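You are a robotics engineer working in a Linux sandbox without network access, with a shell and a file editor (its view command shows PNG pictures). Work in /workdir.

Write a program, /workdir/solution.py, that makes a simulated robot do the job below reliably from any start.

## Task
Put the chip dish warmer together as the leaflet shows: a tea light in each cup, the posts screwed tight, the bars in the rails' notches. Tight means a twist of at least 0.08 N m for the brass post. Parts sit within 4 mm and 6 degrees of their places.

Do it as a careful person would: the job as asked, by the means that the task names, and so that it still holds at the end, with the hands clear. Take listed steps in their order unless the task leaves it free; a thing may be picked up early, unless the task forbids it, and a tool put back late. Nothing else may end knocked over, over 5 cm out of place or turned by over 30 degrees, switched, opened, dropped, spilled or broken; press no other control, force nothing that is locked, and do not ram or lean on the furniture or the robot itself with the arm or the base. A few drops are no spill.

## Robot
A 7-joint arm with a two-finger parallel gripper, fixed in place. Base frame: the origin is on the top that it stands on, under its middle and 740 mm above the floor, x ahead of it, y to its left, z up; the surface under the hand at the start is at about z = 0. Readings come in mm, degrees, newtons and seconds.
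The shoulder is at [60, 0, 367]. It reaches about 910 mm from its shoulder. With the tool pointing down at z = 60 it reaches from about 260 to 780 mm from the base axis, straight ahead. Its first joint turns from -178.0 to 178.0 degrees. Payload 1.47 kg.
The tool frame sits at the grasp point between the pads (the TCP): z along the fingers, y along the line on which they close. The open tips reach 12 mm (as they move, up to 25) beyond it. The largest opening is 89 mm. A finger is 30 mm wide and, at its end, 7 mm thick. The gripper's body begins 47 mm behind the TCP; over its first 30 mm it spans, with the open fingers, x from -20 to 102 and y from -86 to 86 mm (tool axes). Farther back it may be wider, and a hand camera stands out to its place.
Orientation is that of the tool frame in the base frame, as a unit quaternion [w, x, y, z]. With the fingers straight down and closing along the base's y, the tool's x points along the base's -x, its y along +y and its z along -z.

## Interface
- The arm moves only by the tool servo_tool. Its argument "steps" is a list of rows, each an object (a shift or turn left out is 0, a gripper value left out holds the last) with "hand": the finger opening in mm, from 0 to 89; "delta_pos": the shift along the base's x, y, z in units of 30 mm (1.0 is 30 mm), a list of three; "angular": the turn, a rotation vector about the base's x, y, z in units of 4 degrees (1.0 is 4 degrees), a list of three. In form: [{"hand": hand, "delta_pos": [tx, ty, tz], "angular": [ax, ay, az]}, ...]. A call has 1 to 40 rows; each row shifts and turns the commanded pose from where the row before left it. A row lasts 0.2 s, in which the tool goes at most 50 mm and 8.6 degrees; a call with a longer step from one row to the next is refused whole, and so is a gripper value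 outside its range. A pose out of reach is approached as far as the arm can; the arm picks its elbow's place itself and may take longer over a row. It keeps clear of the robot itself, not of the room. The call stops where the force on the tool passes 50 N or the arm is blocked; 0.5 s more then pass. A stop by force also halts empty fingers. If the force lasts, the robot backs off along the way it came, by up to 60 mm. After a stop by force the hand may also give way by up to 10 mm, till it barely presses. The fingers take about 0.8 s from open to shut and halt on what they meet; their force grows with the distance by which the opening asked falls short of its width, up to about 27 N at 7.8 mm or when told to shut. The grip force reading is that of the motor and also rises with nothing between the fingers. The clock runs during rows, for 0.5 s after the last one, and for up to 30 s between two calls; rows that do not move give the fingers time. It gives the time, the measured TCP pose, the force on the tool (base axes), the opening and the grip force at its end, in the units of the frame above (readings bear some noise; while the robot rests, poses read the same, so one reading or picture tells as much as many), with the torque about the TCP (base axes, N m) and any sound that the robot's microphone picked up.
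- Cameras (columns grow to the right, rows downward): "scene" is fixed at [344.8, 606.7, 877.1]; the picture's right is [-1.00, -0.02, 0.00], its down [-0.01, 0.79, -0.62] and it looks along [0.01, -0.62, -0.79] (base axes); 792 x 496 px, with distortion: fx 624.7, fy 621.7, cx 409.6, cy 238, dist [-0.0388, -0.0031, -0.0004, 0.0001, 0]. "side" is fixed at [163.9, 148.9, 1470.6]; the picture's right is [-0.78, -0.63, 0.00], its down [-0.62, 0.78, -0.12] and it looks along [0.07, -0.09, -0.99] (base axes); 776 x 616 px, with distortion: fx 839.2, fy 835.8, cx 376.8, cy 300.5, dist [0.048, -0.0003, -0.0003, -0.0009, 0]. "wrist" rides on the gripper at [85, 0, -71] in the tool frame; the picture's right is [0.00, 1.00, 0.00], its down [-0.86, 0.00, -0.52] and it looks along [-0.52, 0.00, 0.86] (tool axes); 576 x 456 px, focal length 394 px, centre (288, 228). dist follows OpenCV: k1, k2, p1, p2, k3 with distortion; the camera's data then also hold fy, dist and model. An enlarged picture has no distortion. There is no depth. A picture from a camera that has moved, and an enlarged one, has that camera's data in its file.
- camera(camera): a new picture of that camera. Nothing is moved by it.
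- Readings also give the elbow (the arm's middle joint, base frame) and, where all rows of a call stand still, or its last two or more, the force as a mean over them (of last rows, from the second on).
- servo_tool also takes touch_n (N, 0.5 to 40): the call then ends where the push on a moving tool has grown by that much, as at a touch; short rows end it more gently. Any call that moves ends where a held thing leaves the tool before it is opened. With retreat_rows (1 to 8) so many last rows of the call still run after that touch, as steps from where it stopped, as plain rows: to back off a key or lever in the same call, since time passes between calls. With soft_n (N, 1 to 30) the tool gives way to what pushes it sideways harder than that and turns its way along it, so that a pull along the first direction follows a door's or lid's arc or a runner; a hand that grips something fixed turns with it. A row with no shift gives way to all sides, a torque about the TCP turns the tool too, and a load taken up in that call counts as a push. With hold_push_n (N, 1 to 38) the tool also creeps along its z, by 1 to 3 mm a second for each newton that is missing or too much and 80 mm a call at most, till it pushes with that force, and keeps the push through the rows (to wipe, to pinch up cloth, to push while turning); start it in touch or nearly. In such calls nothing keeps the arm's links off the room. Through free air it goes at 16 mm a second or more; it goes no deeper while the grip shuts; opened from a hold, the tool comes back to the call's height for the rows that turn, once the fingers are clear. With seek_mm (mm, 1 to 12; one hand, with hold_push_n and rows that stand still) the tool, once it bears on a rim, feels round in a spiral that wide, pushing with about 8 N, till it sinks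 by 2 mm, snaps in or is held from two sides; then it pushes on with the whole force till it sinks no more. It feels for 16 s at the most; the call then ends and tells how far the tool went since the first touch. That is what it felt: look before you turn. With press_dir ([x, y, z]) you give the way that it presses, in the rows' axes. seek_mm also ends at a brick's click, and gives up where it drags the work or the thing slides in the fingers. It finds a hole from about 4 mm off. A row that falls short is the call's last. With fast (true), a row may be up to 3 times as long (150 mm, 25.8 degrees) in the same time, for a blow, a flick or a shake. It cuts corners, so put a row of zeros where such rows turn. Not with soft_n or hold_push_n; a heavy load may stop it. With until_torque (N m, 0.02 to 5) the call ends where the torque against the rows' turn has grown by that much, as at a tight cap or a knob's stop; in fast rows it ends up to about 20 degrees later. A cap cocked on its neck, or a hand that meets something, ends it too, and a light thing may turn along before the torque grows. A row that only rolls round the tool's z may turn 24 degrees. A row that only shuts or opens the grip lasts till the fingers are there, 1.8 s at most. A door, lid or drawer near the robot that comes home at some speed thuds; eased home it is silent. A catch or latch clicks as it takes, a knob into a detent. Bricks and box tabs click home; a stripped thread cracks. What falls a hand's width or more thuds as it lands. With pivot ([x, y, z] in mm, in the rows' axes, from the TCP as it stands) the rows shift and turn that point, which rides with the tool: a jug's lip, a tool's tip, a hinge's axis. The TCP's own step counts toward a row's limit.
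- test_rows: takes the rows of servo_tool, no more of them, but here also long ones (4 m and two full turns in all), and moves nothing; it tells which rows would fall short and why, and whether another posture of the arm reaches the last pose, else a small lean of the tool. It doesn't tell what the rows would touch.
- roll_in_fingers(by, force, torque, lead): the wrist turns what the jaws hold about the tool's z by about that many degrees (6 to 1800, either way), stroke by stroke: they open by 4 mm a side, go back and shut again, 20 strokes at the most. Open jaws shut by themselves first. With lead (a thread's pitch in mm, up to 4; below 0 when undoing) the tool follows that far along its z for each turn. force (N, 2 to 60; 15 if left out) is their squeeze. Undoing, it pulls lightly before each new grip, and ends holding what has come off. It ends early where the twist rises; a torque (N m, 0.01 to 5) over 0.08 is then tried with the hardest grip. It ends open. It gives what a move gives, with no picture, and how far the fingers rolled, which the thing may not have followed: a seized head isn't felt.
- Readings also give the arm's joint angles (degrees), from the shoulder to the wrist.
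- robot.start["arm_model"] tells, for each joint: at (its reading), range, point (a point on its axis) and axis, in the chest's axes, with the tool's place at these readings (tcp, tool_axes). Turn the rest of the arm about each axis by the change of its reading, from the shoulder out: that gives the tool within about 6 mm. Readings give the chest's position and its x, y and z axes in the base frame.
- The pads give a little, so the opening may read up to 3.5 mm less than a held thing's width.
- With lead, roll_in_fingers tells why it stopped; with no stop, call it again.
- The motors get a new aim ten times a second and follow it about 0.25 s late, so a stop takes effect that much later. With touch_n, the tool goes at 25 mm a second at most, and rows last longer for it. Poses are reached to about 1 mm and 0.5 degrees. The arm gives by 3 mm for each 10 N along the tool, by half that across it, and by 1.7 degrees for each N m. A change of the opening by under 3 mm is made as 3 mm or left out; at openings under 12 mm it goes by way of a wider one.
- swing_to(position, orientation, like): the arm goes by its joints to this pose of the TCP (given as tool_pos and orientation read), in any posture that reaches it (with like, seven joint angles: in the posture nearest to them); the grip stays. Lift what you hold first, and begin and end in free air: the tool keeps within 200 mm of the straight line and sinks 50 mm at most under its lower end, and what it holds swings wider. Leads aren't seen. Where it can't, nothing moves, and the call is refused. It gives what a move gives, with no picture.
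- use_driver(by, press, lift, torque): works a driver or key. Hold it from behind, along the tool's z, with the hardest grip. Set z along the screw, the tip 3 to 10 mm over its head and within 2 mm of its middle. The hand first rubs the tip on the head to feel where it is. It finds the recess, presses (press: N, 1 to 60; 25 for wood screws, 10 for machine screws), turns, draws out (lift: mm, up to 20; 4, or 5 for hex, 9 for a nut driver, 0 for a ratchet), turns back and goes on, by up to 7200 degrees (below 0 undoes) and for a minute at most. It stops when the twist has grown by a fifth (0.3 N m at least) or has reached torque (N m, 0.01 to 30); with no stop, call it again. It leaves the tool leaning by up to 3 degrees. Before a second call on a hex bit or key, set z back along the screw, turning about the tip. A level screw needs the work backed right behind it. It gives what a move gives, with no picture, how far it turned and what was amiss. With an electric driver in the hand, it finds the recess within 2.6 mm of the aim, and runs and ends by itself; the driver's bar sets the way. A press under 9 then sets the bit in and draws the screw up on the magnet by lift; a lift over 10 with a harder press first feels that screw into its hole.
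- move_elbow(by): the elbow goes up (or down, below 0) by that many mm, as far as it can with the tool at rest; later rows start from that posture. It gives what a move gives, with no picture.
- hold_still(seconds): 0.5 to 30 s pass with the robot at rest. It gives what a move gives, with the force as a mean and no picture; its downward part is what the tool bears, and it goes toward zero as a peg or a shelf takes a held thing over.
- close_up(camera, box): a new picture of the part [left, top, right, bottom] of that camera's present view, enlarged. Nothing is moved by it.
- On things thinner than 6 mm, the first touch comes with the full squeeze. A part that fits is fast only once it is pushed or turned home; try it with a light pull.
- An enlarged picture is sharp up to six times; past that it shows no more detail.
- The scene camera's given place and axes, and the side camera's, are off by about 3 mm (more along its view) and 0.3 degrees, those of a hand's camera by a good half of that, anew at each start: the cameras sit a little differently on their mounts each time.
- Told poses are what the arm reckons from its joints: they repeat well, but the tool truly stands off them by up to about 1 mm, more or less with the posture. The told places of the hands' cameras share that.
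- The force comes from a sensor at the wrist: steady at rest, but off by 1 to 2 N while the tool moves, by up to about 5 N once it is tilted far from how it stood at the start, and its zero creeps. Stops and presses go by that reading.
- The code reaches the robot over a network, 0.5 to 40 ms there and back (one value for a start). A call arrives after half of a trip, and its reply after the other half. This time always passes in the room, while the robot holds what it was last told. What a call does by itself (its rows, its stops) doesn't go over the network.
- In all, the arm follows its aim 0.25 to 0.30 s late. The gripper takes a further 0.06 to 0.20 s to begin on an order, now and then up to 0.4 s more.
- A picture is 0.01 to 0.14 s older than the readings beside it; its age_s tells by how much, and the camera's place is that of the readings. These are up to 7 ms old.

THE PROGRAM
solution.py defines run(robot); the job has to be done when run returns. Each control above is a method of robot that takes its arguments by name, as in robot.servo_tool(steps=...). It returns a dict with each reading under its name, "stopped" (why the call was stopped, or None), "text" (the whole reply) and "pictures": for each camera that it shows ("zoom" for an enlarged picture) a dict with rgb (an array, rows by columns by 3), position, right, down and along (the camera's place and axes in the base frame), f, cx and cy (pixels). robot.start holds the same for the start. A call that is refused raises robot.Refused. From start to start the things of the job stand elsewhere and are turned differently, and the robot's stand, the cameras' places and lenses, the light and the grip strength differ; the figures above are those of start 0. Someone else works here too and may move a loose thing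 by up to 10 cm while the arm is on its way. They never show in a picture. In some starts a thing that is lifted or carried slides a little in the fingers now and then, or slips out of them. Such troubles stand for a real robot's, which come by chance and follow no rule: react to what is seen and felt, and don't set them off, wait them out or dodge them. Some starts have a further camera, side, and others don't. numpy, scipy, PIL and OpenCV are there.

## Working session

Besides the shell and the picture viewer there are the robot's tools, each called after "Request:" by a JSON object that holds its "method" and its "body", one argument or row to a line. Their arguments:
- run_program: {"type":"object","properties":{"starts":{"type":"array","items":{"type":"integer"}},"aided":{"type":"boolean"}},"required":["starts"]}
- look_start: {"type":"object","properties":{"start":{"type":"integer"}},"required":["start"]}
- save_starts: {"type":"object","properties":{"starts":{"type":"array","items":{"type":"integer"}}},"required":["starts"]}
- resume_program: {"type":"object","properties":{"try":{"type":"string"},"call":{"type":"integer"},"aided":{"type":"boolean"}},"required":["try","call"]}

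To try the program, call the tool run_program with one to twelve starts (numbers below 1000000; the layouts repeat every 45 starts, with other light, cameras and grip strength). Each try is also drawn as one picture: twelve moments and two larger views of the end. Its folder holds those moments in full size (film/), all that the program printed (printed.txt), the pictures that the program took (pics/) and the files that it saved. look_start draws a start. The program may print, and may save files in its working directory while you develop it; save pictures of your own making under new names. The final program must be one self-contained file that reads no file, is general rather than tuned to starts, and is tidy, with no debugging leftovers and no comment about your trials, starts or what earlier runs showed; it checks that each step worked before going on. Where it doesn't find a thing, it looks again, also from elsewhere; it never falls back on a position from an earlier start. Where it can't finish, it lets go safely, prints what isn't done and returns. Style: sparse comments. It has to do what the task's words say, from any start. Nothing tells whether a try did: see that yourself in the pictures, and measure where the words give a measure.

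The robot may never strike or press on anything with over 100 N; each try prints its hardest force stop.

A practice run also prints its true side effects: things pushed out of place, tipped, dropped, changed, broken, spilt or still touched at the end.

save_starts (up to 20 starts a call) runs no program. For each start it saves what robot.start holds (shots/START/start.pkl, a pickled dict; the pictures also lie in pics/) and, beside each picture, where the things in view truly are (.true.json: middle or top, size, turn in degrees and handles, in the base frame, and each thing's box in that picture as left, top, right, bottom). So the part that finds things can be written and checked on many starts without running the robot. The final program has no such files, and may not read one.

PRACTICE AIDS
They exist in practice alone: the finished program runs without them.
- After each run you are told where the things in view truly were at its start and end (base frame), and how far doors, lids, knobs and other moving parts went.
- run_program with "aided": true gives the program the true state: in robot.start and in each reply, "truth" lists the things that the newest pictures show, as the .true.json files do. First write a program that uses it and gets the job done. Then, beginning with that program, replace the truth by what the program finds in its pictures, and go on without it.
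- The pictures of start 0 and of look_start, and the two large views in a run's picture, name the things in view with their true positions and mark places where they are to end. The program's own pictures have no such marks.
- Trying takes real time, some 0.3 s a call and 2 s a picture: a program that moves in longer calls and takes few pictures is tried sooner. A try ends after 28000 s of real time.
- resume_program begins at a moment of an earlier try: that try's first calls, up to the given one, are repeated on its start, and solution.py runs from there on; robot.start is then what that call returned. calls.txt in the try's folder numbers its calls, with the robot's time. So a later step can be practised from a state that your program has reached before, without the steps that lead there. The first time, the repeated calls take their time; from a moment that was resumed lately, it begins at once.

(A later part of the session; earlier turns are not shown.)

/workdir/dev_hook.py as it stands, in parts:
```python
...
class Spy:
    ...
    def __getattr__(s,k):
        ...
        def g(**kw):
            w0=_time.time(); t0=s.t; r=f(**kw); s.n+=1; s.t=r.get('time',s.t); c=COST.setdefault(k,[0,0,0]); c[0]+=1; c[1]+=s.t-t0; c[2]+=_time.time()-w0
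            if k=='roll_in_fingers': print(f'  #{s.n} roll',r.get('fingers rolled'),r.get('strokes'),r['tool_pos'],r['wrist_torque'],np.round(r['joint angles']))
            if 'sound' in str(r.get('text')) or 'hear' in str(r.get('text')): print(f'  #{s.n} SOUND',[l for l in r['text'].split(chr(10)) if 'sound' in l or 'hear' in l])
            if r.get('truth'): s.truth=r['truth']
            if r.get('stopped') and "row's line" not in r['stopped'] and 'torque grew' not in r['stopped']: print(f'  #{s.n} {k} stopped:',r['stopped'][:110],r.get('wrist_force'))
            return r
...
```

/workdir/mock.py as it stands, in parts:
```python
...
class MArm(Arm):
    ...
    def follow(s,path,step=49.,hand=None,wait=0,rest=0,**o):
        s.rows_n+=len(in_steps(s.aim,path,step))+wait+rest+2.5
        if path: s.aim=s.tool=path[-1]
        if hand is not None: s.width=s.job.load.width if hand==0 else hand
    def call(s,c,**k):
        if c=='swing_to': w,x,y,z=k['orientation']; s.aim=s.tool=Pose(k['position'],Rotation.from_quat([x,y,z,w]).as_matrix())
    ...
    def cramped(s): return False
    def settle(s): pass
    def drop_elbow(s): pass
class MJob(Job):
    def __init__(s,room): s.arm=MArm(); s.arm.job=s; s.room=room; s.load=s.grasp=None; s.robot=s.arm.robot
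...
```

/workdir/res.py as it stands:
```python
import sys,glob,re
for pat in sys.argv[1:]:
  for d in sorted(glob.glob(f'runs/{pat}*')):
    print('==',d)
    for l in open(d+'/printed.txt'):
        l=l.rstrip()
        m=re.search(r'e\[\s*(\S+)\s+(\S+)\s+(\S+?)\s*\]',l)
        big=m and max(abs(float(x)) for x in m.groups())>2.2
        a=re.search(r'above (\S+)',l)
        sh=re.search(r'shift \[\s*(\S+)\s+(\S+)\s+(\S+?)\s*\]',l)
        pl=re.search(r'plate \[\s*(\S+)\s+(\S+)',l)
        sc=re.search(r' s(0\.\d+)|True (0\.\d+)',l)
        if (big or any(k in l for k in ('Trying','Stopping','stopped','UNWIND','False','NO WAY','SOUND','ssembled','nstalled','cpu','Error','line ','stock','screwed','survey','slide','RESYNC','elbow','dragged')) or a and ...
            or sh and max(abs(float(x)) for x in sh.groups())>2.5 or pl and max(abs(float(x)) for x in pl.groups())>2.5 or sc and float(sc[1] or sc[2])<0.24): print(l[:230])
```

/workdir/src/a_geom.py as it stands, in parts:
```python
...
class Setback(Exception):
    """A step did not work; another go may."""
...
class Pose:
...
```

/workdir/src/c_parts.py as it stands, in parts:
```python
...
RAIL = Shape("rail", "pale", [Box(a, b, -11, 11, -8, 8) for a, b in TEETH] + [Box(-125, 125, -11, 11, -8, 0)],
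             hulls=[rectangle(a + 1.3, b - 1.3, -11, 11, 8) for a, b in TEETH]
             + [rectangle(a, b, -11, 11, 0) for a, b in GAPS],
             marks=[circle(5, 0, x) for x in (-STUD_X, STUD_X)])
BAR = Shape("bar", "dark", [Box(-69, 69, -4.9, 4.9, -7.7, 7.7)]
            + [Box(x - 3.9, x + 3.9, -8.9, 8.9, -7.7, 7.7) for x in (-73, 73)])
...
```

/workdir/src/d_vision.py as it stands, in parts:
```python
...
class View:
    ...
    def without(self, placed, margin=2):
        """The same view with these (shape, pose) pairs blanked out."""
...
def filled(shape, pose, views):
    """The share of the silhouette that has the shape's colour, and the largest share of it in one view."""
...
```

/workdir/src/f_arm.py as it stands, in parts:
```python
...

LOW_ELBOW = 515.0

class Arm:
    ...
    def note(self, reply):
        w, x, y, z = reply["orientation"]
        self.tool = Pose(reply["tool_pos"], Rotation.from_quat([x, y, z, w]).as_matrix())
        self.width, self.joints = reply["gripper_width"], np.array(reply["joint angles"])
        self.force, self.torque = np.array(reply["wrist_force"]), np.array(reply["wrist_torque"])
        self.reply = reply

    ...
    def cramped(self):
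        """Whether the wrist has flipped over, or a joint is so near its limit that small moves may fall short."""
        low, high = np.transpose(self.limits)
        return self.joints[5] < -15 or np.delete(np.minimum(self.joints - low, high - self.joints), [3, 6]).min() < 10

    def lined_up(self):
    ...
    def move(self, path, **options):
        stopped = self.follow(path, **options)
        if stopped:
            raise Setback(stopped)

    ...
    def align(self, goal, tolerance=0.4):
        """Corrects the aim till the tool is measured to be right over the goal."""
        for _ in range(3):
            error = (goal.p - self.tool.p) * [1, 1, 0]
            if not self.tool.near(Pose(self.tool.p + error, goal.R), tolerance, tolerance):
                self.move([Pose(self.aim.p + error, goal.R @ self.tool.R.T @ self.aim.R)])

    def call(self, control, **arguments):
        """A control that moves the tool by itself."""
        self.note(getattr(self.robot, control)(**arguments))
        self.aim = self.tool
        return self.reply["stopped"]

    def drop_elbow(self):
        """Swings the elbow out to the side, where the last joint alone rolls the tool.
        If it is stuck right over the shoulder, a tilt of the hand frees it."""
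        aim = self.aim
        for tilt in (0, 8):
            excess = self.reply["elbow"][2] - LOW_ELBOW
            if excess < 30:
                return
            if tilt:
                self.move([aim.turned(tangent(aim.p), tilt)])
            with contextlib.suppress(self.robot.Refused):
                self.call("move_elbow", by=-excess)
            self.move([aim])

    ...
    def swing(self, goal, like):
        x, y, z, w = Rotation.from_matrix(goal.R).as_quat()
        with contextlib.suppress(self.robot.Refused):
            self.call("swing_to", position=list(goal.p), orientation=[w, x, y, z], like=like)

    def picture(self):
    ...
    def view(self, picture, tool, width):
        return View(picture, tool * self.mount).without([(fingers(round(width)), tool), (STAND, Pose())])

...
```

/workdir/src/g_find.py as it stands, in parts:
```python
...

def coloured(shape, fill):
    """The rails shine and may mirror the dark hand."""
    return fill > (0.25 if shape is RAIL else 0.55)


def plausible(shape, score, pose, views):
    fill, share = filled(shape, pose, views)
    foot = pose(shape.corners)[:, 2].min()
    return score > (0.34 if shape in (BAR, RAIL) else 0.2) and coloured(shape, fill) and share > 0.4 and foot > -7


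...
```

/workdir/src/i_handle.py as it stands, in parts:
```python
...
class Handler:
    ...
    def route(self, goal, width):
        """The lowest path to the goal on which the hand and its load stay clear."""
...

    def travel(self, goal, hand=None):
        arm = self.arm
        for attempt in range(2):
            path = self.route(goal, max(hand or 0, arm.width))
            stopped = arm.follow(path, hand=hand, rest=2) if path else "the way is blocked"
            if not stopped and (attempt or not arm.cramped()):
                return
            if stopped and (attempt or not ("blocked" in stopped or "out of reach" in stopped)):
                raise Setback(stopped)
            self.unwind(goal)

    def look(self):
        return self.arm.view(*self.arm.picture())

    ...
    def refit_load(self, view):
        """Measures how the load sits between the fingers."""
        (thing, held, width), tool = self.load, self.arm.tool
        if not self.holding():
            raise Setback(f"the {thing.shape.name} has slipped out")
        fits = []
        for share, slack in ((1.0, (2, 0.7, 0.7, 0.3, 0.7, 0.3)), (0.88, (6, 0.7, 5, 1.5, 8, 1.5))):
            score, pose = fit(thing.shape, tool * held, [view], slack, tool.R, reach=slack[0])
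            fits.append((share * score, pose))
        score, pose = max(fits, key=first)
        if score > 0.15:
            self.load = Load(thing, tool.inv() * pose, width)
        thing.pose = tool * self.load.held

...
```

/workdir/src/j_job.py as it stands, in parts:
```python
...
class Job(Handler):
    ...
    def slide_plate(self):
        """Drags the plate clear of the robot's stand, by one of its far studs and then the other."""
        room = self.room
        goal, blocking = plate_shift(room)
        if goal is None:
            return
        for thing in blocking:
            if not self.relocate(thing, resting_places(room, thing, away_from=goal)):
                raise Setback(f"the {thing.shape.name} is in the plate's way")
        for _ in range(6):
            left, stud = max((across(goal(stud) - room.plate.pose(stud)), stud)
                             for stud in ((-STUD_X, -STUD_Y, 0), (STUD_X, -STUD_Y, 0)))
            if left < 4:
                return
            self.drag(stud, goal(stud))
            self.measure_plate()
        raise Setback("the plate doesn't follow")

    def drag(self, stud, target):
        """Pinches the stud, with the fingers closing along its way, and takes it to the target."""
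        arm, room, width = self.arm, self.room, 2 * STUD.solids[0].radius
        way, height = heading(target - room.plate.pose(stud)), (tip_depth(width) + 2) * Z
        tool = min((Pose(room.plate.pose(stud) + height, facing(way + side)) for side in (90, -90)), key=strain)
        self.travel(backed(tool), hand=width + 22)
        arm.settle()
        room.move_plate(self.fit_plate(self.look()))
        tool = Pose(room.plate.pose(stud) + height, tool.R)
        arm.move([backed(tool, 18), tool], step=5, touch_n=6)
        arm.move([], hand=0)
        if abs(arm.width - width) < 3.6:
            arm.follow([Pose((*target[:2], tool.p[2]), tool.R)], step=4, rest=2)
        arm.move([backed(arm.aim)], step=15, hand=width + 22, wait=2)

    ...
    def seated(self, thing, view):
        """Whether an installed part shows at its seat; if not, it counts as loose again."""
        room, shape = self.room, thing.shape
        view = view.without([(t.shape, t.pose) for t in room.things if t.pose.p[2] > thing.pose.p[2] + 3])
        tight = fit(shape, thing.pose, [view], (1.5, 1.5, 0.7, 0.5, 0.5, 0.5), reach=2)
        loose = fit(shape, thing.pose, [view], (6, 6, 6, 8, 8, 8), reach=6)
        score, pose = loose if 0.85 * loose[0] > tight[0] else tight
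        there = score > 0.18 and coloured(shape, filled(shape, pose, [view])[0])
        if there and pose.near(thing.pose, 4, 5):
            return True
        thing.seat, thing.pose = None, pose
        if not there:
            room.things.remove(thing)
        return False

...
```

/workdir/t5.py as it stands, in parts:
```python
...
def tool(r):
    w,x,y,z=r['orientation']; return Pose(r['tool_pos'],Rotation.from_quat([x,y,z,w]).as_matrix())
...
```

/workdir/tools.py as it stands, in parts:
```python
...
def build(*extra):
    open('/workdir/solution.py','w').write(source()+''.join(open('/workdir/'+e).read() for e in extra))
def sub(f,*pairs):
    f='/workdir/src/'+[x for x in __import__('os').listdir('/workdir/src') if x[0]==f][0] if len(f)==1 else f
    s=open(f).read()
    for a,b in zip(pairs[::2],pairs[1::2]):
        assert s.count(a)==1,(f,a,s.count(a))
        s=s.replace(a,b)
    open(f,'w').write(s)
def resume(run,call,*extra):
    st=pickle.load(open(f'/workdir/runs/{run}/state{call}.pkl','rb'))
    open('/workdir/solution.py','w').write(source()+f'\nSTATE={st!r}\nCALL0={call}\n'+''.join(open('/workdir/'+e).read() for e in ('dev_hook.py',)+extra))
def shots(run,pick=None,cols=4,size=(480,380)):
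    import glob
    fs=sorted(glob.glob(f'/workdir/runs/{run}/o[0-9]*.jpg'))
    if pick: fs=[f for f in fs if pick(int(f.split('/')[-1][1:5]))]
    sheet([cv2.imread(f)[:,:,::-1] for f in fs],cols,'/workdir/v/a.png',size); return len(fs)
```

View /workdir/v/a.png

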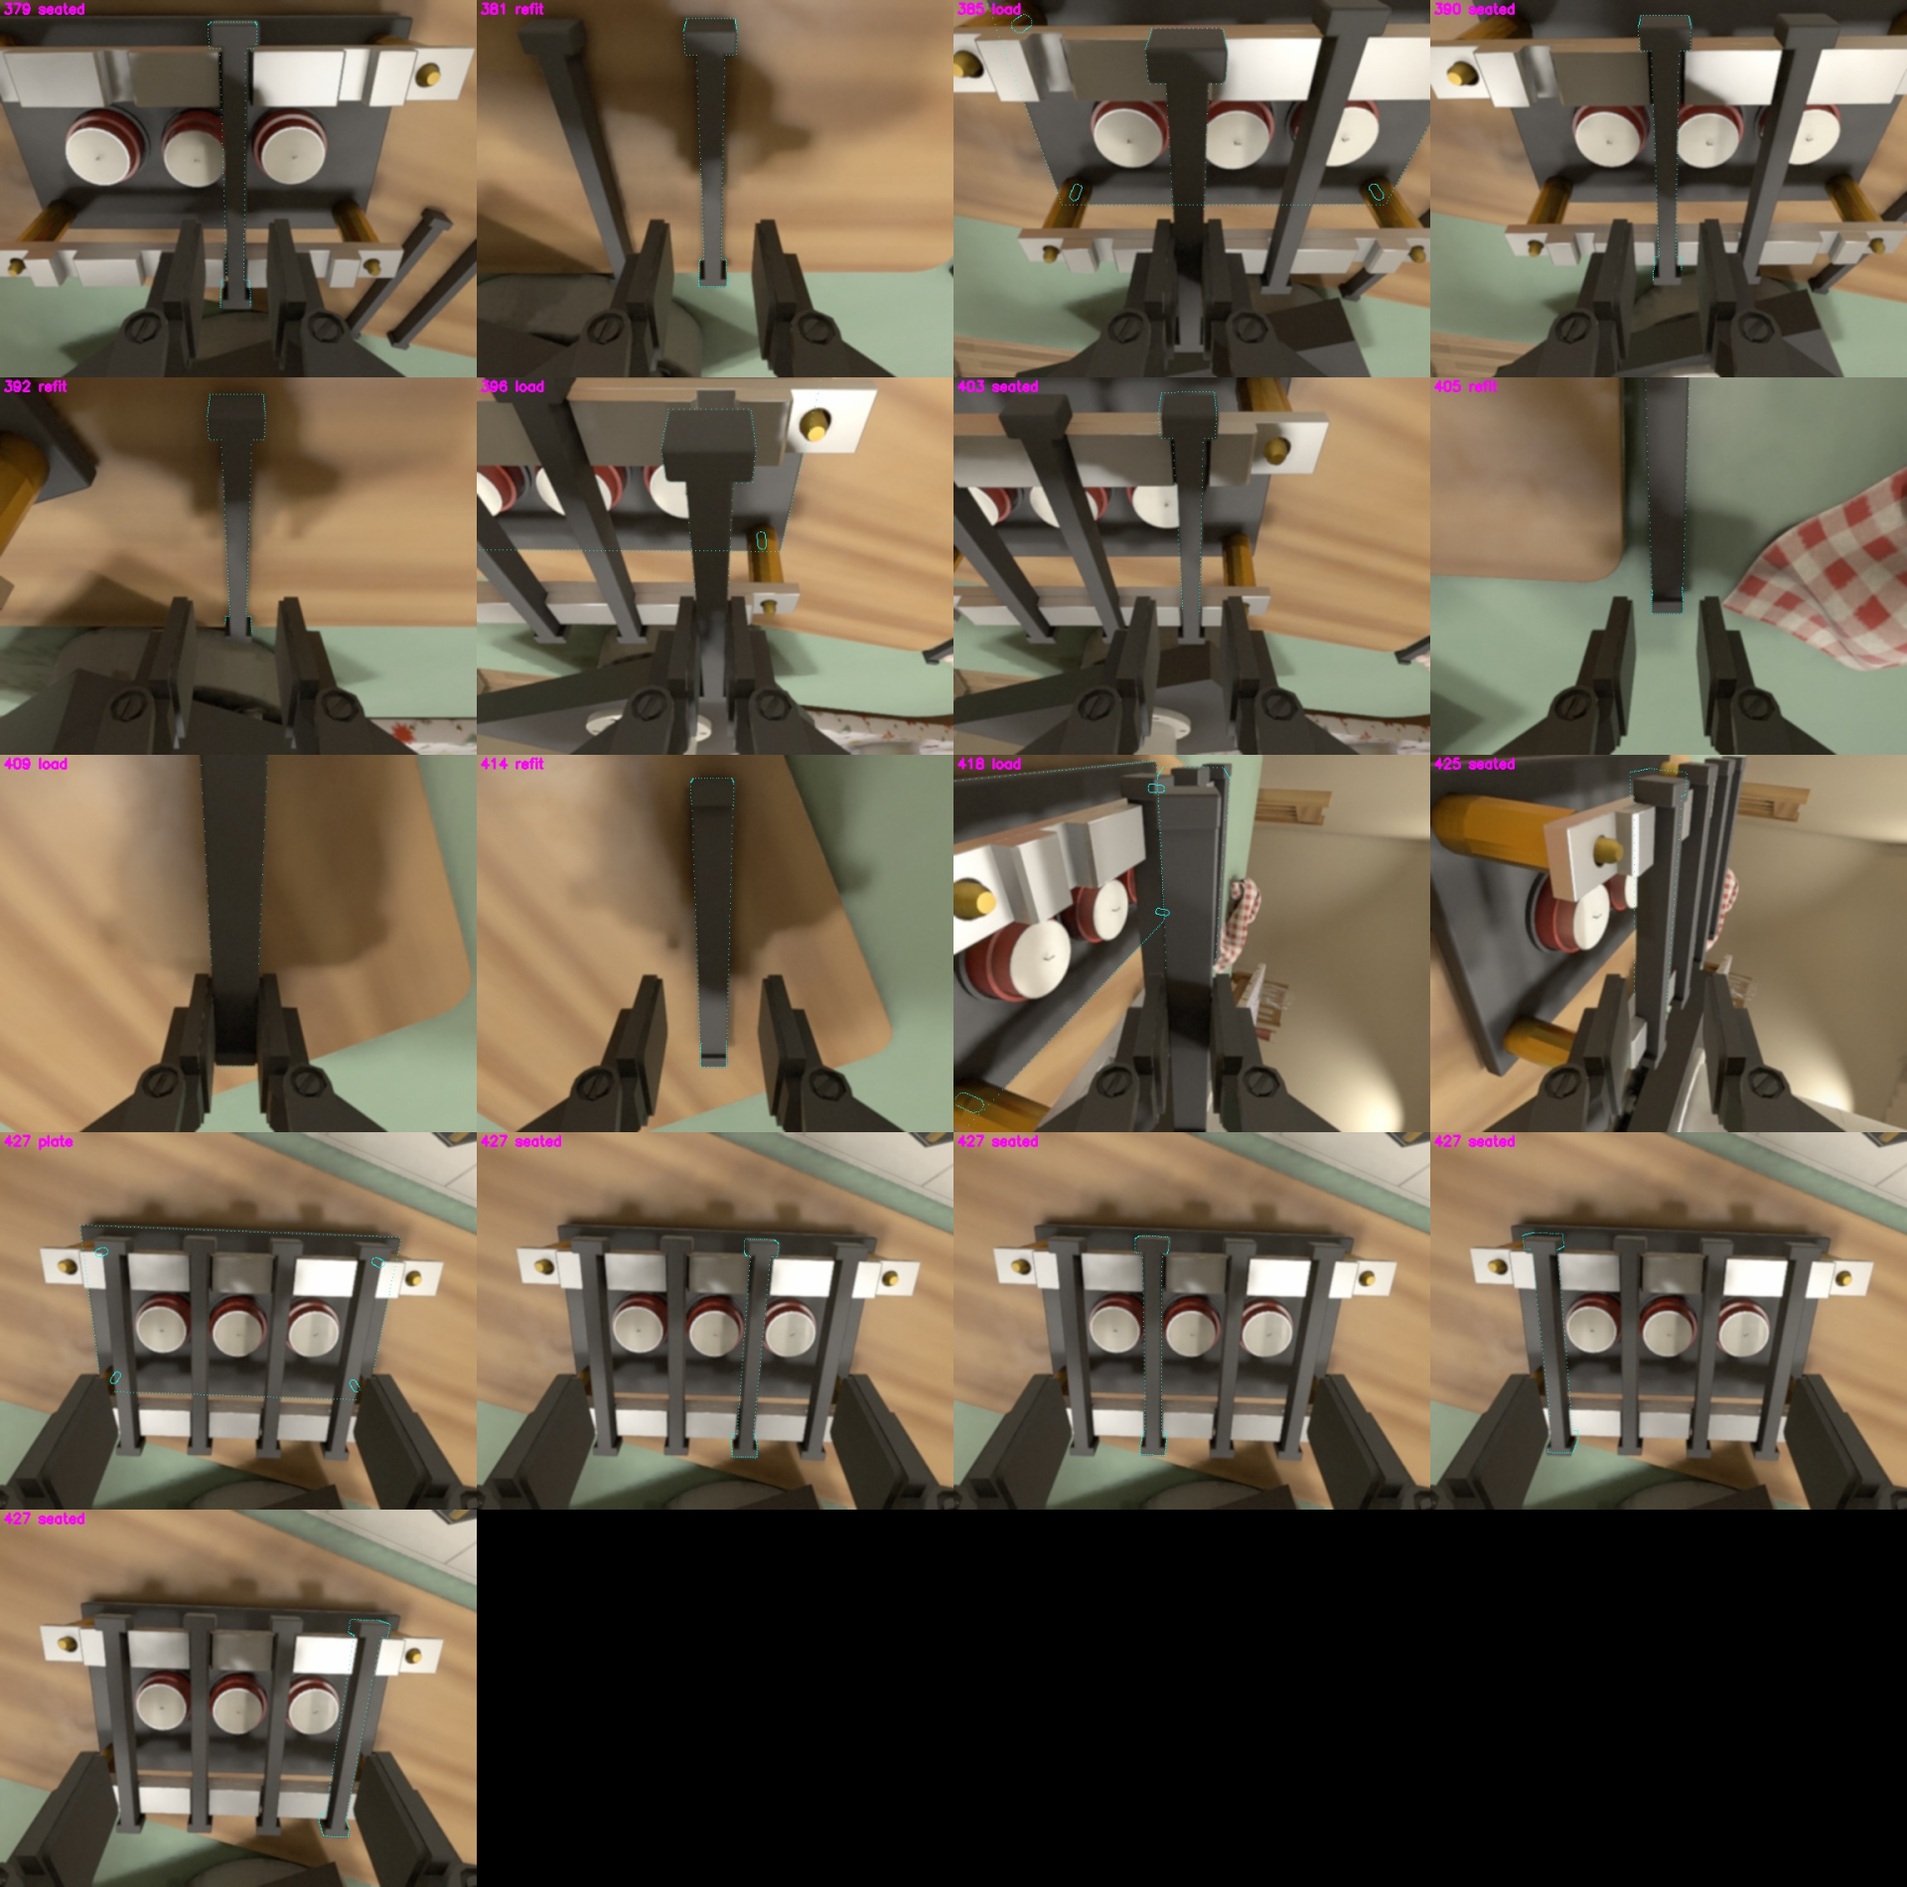

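```bash
cd /workdir && grep -v stock runs/038_start55/printed.txt | awk '/#(8[0-9]|9[0-9]|10[0-9]|2[89][0-9]|3[01][0-9]) /||/Trying/' | cut -c1-180; sed -n 288,313p runs/038_start55/calls.txt | tr '\n' ';'; python3 -c "
from tools import *
print(shots('038_start55',lambda n: 85<n<108 or 286<n<318))"
```

```text
Trying again: the plate doesn't follow.
  #80 seated cup True 0.53 [0.3 0.1 0.5] [ 0.3 -0.4 -0. ] e[ 0.3  0.2 -0.7] tilt 0/0
-- #80 t=160 insert
  #82 refit cup e[ 0.3 -0.1 -0.1] tilt 0/0 s0.44 f0.69
  #84 picked cup at [411.  36.  17.] lean 0 twist 9 w 46.4 Fz -0.2
  #86 load cup shift [-0.3  0.  -0.1] [-0.  -0.1  0. ] e[-0.4  1.3 -0.3] tilt 0/1 w 46.4 s0.49 f0.60
  #86 plate [1.7 0.8 0.1] -0.18 s0.46 f0.99
  #91 above 1.2 F [-0.5 -0.1  1.2] J [  66.  -44. -114.  160.  -92.   39.  110.]
  #93 seated cup False 0.44 [-0.5 -0.3  0.4] [-0.2 -0.2  0. ] e[ 0.5  0.7 -0.5] tilt 0/0
Trying again: the cup doesn't sit right.
  #98 plate [-1.6  0.3 -0.2] 0.26 s0.38 f0.94
-- #98 t=184 recover
  #100 refit cup e[-0.1 -0.9 -0.7] tilt 0/0 s0.52 f1.00
  #102 picked cup at [ 296. -109.   30.] lean 0 twist 55 w 45.2 Fz 0.1
  #104 load cup shift [0.9 0.  0.3] [ 0.  0. -0.] e[-0.4 -0.6 -0.3] tilt 0/0 w 45.2 s0.52 f0.99
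  #104 plate [-1.6 -0.2  0.1] 0.05 s0.45 f1.00
  #109 above 0.4 F [-0.2  0.2  1.2] J [  59.  -58. -109.  160.  -95.   54.   16.]
  #280 screwed True -173:-0.01 240:0.01 -241:0.00 240:0.02 -240:0.00 240:0.01 -240:0.00 240:0.02 -240:0.00 240:-0.11!J-10 6:0.11 6:0.09 6:0.13 6:0.25 40:0.00 [  45.  -67. -102.  14
  #282 seated post True 0.47 [-0.1  0.3  0.4] [ 0.1 -0.2  0. ] e[-0.2  0.6 -0.9] tilt 0/0
-- #282 t=561 insert
  #285 UNWIND [ 41. -25.   0. 141.   0.  64.  -0.]
  #287 refit post e[-0.5 -0.  -0.1] tilt 90/90 s0.42 f0.85
  #289 picked post at [343. 250.  11.] lean -35 twist 1 w 21.2 Fz -1.0
  #290 servo_tool stopped: stopped in row 16: the held thing left the tool; the commanded pose is now the measured one [0.2, 0.1, 0.5]
Trying again: stopped in row 16: the held thing left the tool; the commanded pose is now the measured one.
  #296 plate [ 0.3  0.5 -0.1] -0.03 s0.42 f0.99
-- #296 t=590 recover
  #298 refit post e[-0.1  0.6 -0.3] tilt 90/90 s0.43 f0.88
  #300 picked post at [427. 195.  21.] lean -35 twist -40 w 21.6 Fz -1.0
  #302 UNWIND [ 95.   7. -26. 145. 106. -55. -36.]
  #304 load post shift [ 0.2 -0.1 -0.1] [-0. -0. -0.] e[-0.2  0.1 -1.1] tilt 0/0 w 21.6 s0.42 f0.94
  #306 above -1.2 F [1.2 1.1 2.5] J [122.  72. -38. 150.  52. -16.  67.]
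-- #307 t=612 set down
  #310 UNWIND [140.  69. -45. 156.  56.  -4.  66.]
Trying again: out of reach, approached as far as the arm can.
  #315 elbow 637->523 [ 61.  16. -30. 144.  19.  24.  14.] [108.  56. -76. 138.  74.  56. -21.]
  #316 refit post e[-0.   0.6 -0.6] tilt 0/0 s0.49 f0.91
288 576.6 s servo_tool;289 578.3 s servo_tool;290 582.1 s servo_tool;291 583.2 s servo_tool;292 584.2 s servo_tool;293 586.9 s servo_tool;294 586.9 s camera;295 589.8 s servo_tool;296 589.8 s camera;297 593.7 s servo_tool;298 593.7 s camera;299 596.4 s servo_tool;300 598.4 s servo_tool;301 602.6 s servo_tool;302 604.5 s servo_tool;303 606.5 s servo_tool;304 606.5 s camera;305 608.7 s servo_tool;306 610.2 s servo_tool;307 612.4 s servo_tool;308 614.3 s servo_tool;309 615.1 s servo_tool;310 615.9 s servo_tool;311 616.7 s servo_tool;312 617.4 s servo_tool;313 620.5 s servo_tool;12
```

View /workdir/v/a.png

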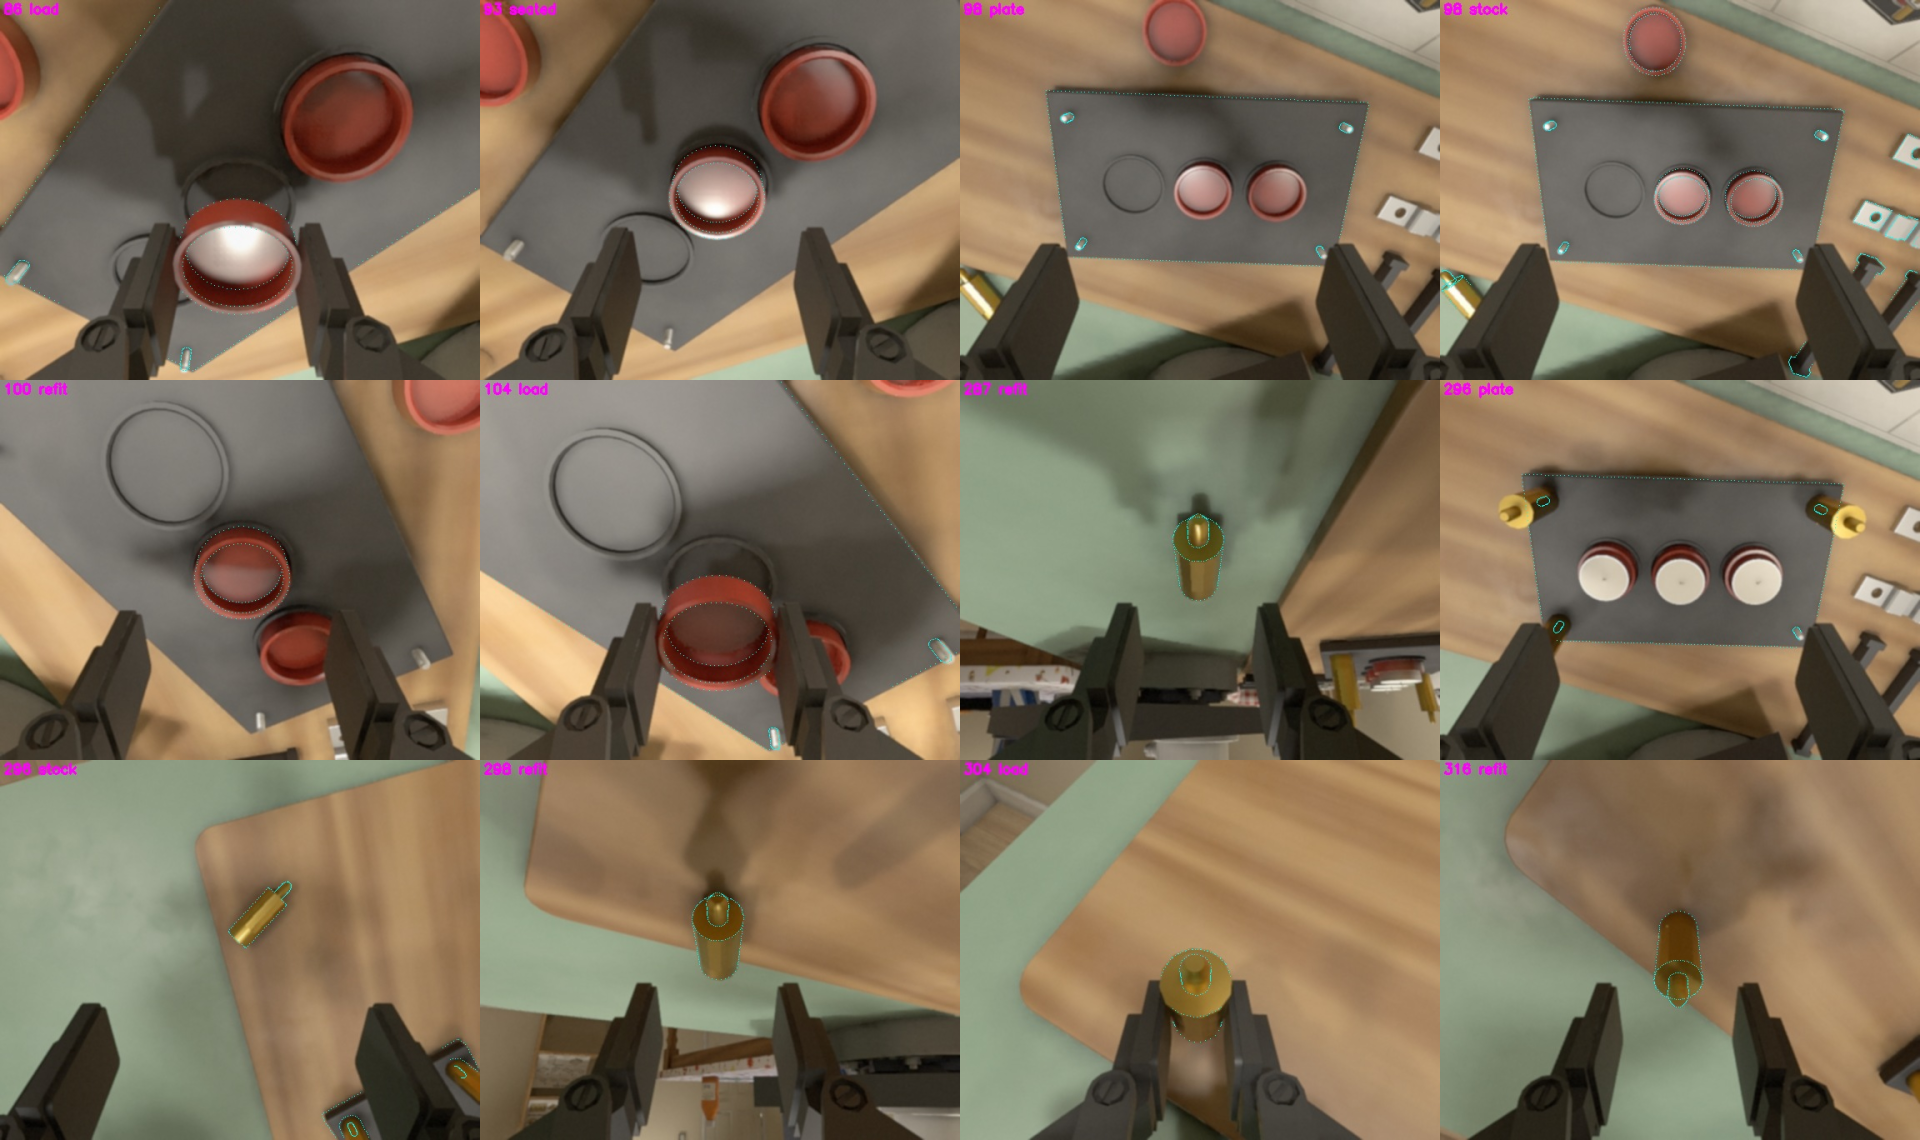

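```bash
cd /workdir && python3 - <<'EOF'
from tools import *
sub('g','''def coloured(shape, fill):
    """The rails shine and may mirror the dark hand."""
    return fill > (0.25 if shape is RAIL else 0.55)
''','''def coloured(shape, score, fill):
    """A clear outline makes up for colour lost to highlights. The rails may mirror the dark hand."""
    return fill > (0.25 if shape is RAIL or score > 0.4 else 0.55)
''','''    return score > (0.34 if shape in (BAR, RAIL) else 0.2) and coloured(shape, fill) and share > 0.4 and foot > -7
''','''    clear = score > (0.34 if shape in (BAR, RAIL) else 0.2)
    return clear and coloured(shape, score, fill) and share > 0.4 and foot > -7
''')
sub('j','coloured(shape, filled(','coloured(shape, score, filled(','''            arm.follow([Pose((*target[:2], tool.p[2]), tool.R)], step=4, rest=2)
''','''            end = Pose((*target[:2], tool.p[2]), tool.R)
            with contextlib.suppress(Setback):
                arm.move([end], step=4, rest=2)
                arm.align(end, 1.5)
''','if left < 4:','if left < 5:')
sub('f','''        return self.joints[5] < -15 or np.delete(np.minimum(self.joints - low, high - self.joints), [3, 6]).min() < 10
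''','''        flipped = self.joints[5] < -15 and self.tool.R[2, 2] < -0.8
        return flipped or np.delete(np.minimum(self.joints - low, high - self.joints), [3, 6]).min() < 10
''','''        """A control that moves the tool by itself."""
        self.note(getattr(self.robot, control)(**arguments))
        self.aim = self.tool
        return self.reply["stopped"]
''','''        """A control that moves the arm by itself, if it can."""
        with contextlib.suppress(self.robot.Refused):
            self.note(getattr(self.robot, control)(**arguments))
            self.aim = self.tool

    def raise_elbow(self):
        if self.reply["elbow"][2] < HIGH_ELBOW - 30:
            self.call("move_elbow", by=HIGH_ELBOW - self.reply["elbow"][2])
''','''            with contextlib.suppress(self.robot.Refused):
                self.call("move_elbow", by=-excess)
''','''            self.call("move_elbow", by=-excess)
''','''        with contextlib.suppress(self.robot.Refused):
            self.call("swing_to", position=list(goal.p), orientation=[w, x, y, z], like=like)
''','''        self.call("swing_to", position=list(goal.p), orientation=[w, x, y, z], like=like)
''','LOW_ELBOW = 515.0','LOW_ELBOW, HIGH_ELBOW = 515.0, 640.0')
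s=open('src/i_handle.py').read()
a=s.index('    def travel(self'); b=s.index('    def look(self')
s=s[:a]+'''    def travel(self, goal, hand=None):
        """Goes to the goal, changing the arm's posture if it doesn't get there or ends up cramped."""
        arm = self.arm
        for remedy in (arm.raise_elbow, functools.partial(self.unwind, goal), None):
            path = self.route(goal, max(hand or 0, arm.width))
            stopped = arm.follow(path, hand=hand, rest=2) if path else "the way is blocked"
            if not stopped and not (remedy and arm.cramped()):
                return
            if stopped and not (remedy and ("blocked" in stopped or "out of reach" in stopped)):
                raise Setback(stopped)
            remedy()

'''+s[b:]
open('src/i_handle.py','w').write(s)
sub('i','''        fits = []
''','''        view = view.without([(t.shape, t.pose) for t in self.room.things if t.shape is thing.shape and t is not thing])
        fits = []
''')
sub('dev_hook.py',"w0=_time.time(); t0=s.t; r=f(**kw); s.n+=1;","""w0=_time.time(); t0=s.t
            try: r=f(**kw)
            except s.Refused as e: print(f'  #{s.n} REFUSED',k,str(e)[:250]); raise
            if any('out of reach' in q for q in r): print(f'  #{s.n+1} REACH',np.round(r['joint angles']),r['elbow'],[l for l in r['text'].split(chr(10)) if 'out of reach' in l][0][:250])
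            s.n+=1;""")
sub('res.py',"'RESYNC','elbow',","'RESYNC','REFUSED','REACH',")
sub('mock.py','    def settle(s): pass\n','    def settle(s): pass\n    def raise_elbow(s): pass\n')
EOF
python3 mock.py 0 | cut -c1-100; grep -n "arm.call\|self.call" src/*.py; python3 -c "
from tools import *
build('dev_hook.py')"
```

```text
0 ok 16 15s rows 263s picks 25 unwinds 0  drag(81,t-57,c15) drag(23,t-31,c15) SLIDE cup(l0,t3)>l0,t0
src/f_arm.py:88:            self.call("move_elbow", by=HIGH_ELBOW - self.reply["elbow"][2])
src/f_arm.py:100:            self.call("move_elbow", by=-excess)
src/f_arm.py:113:        self.call("swing_to", position=list(goal.p), orientation=[w, x, y, z], like=like)
src/j_job.py:223:                arm.call("servo_tool", steps=[{}] * 3, hold_push_n=6, seek_mm=3, press_dir=[0, 0, -1])
```

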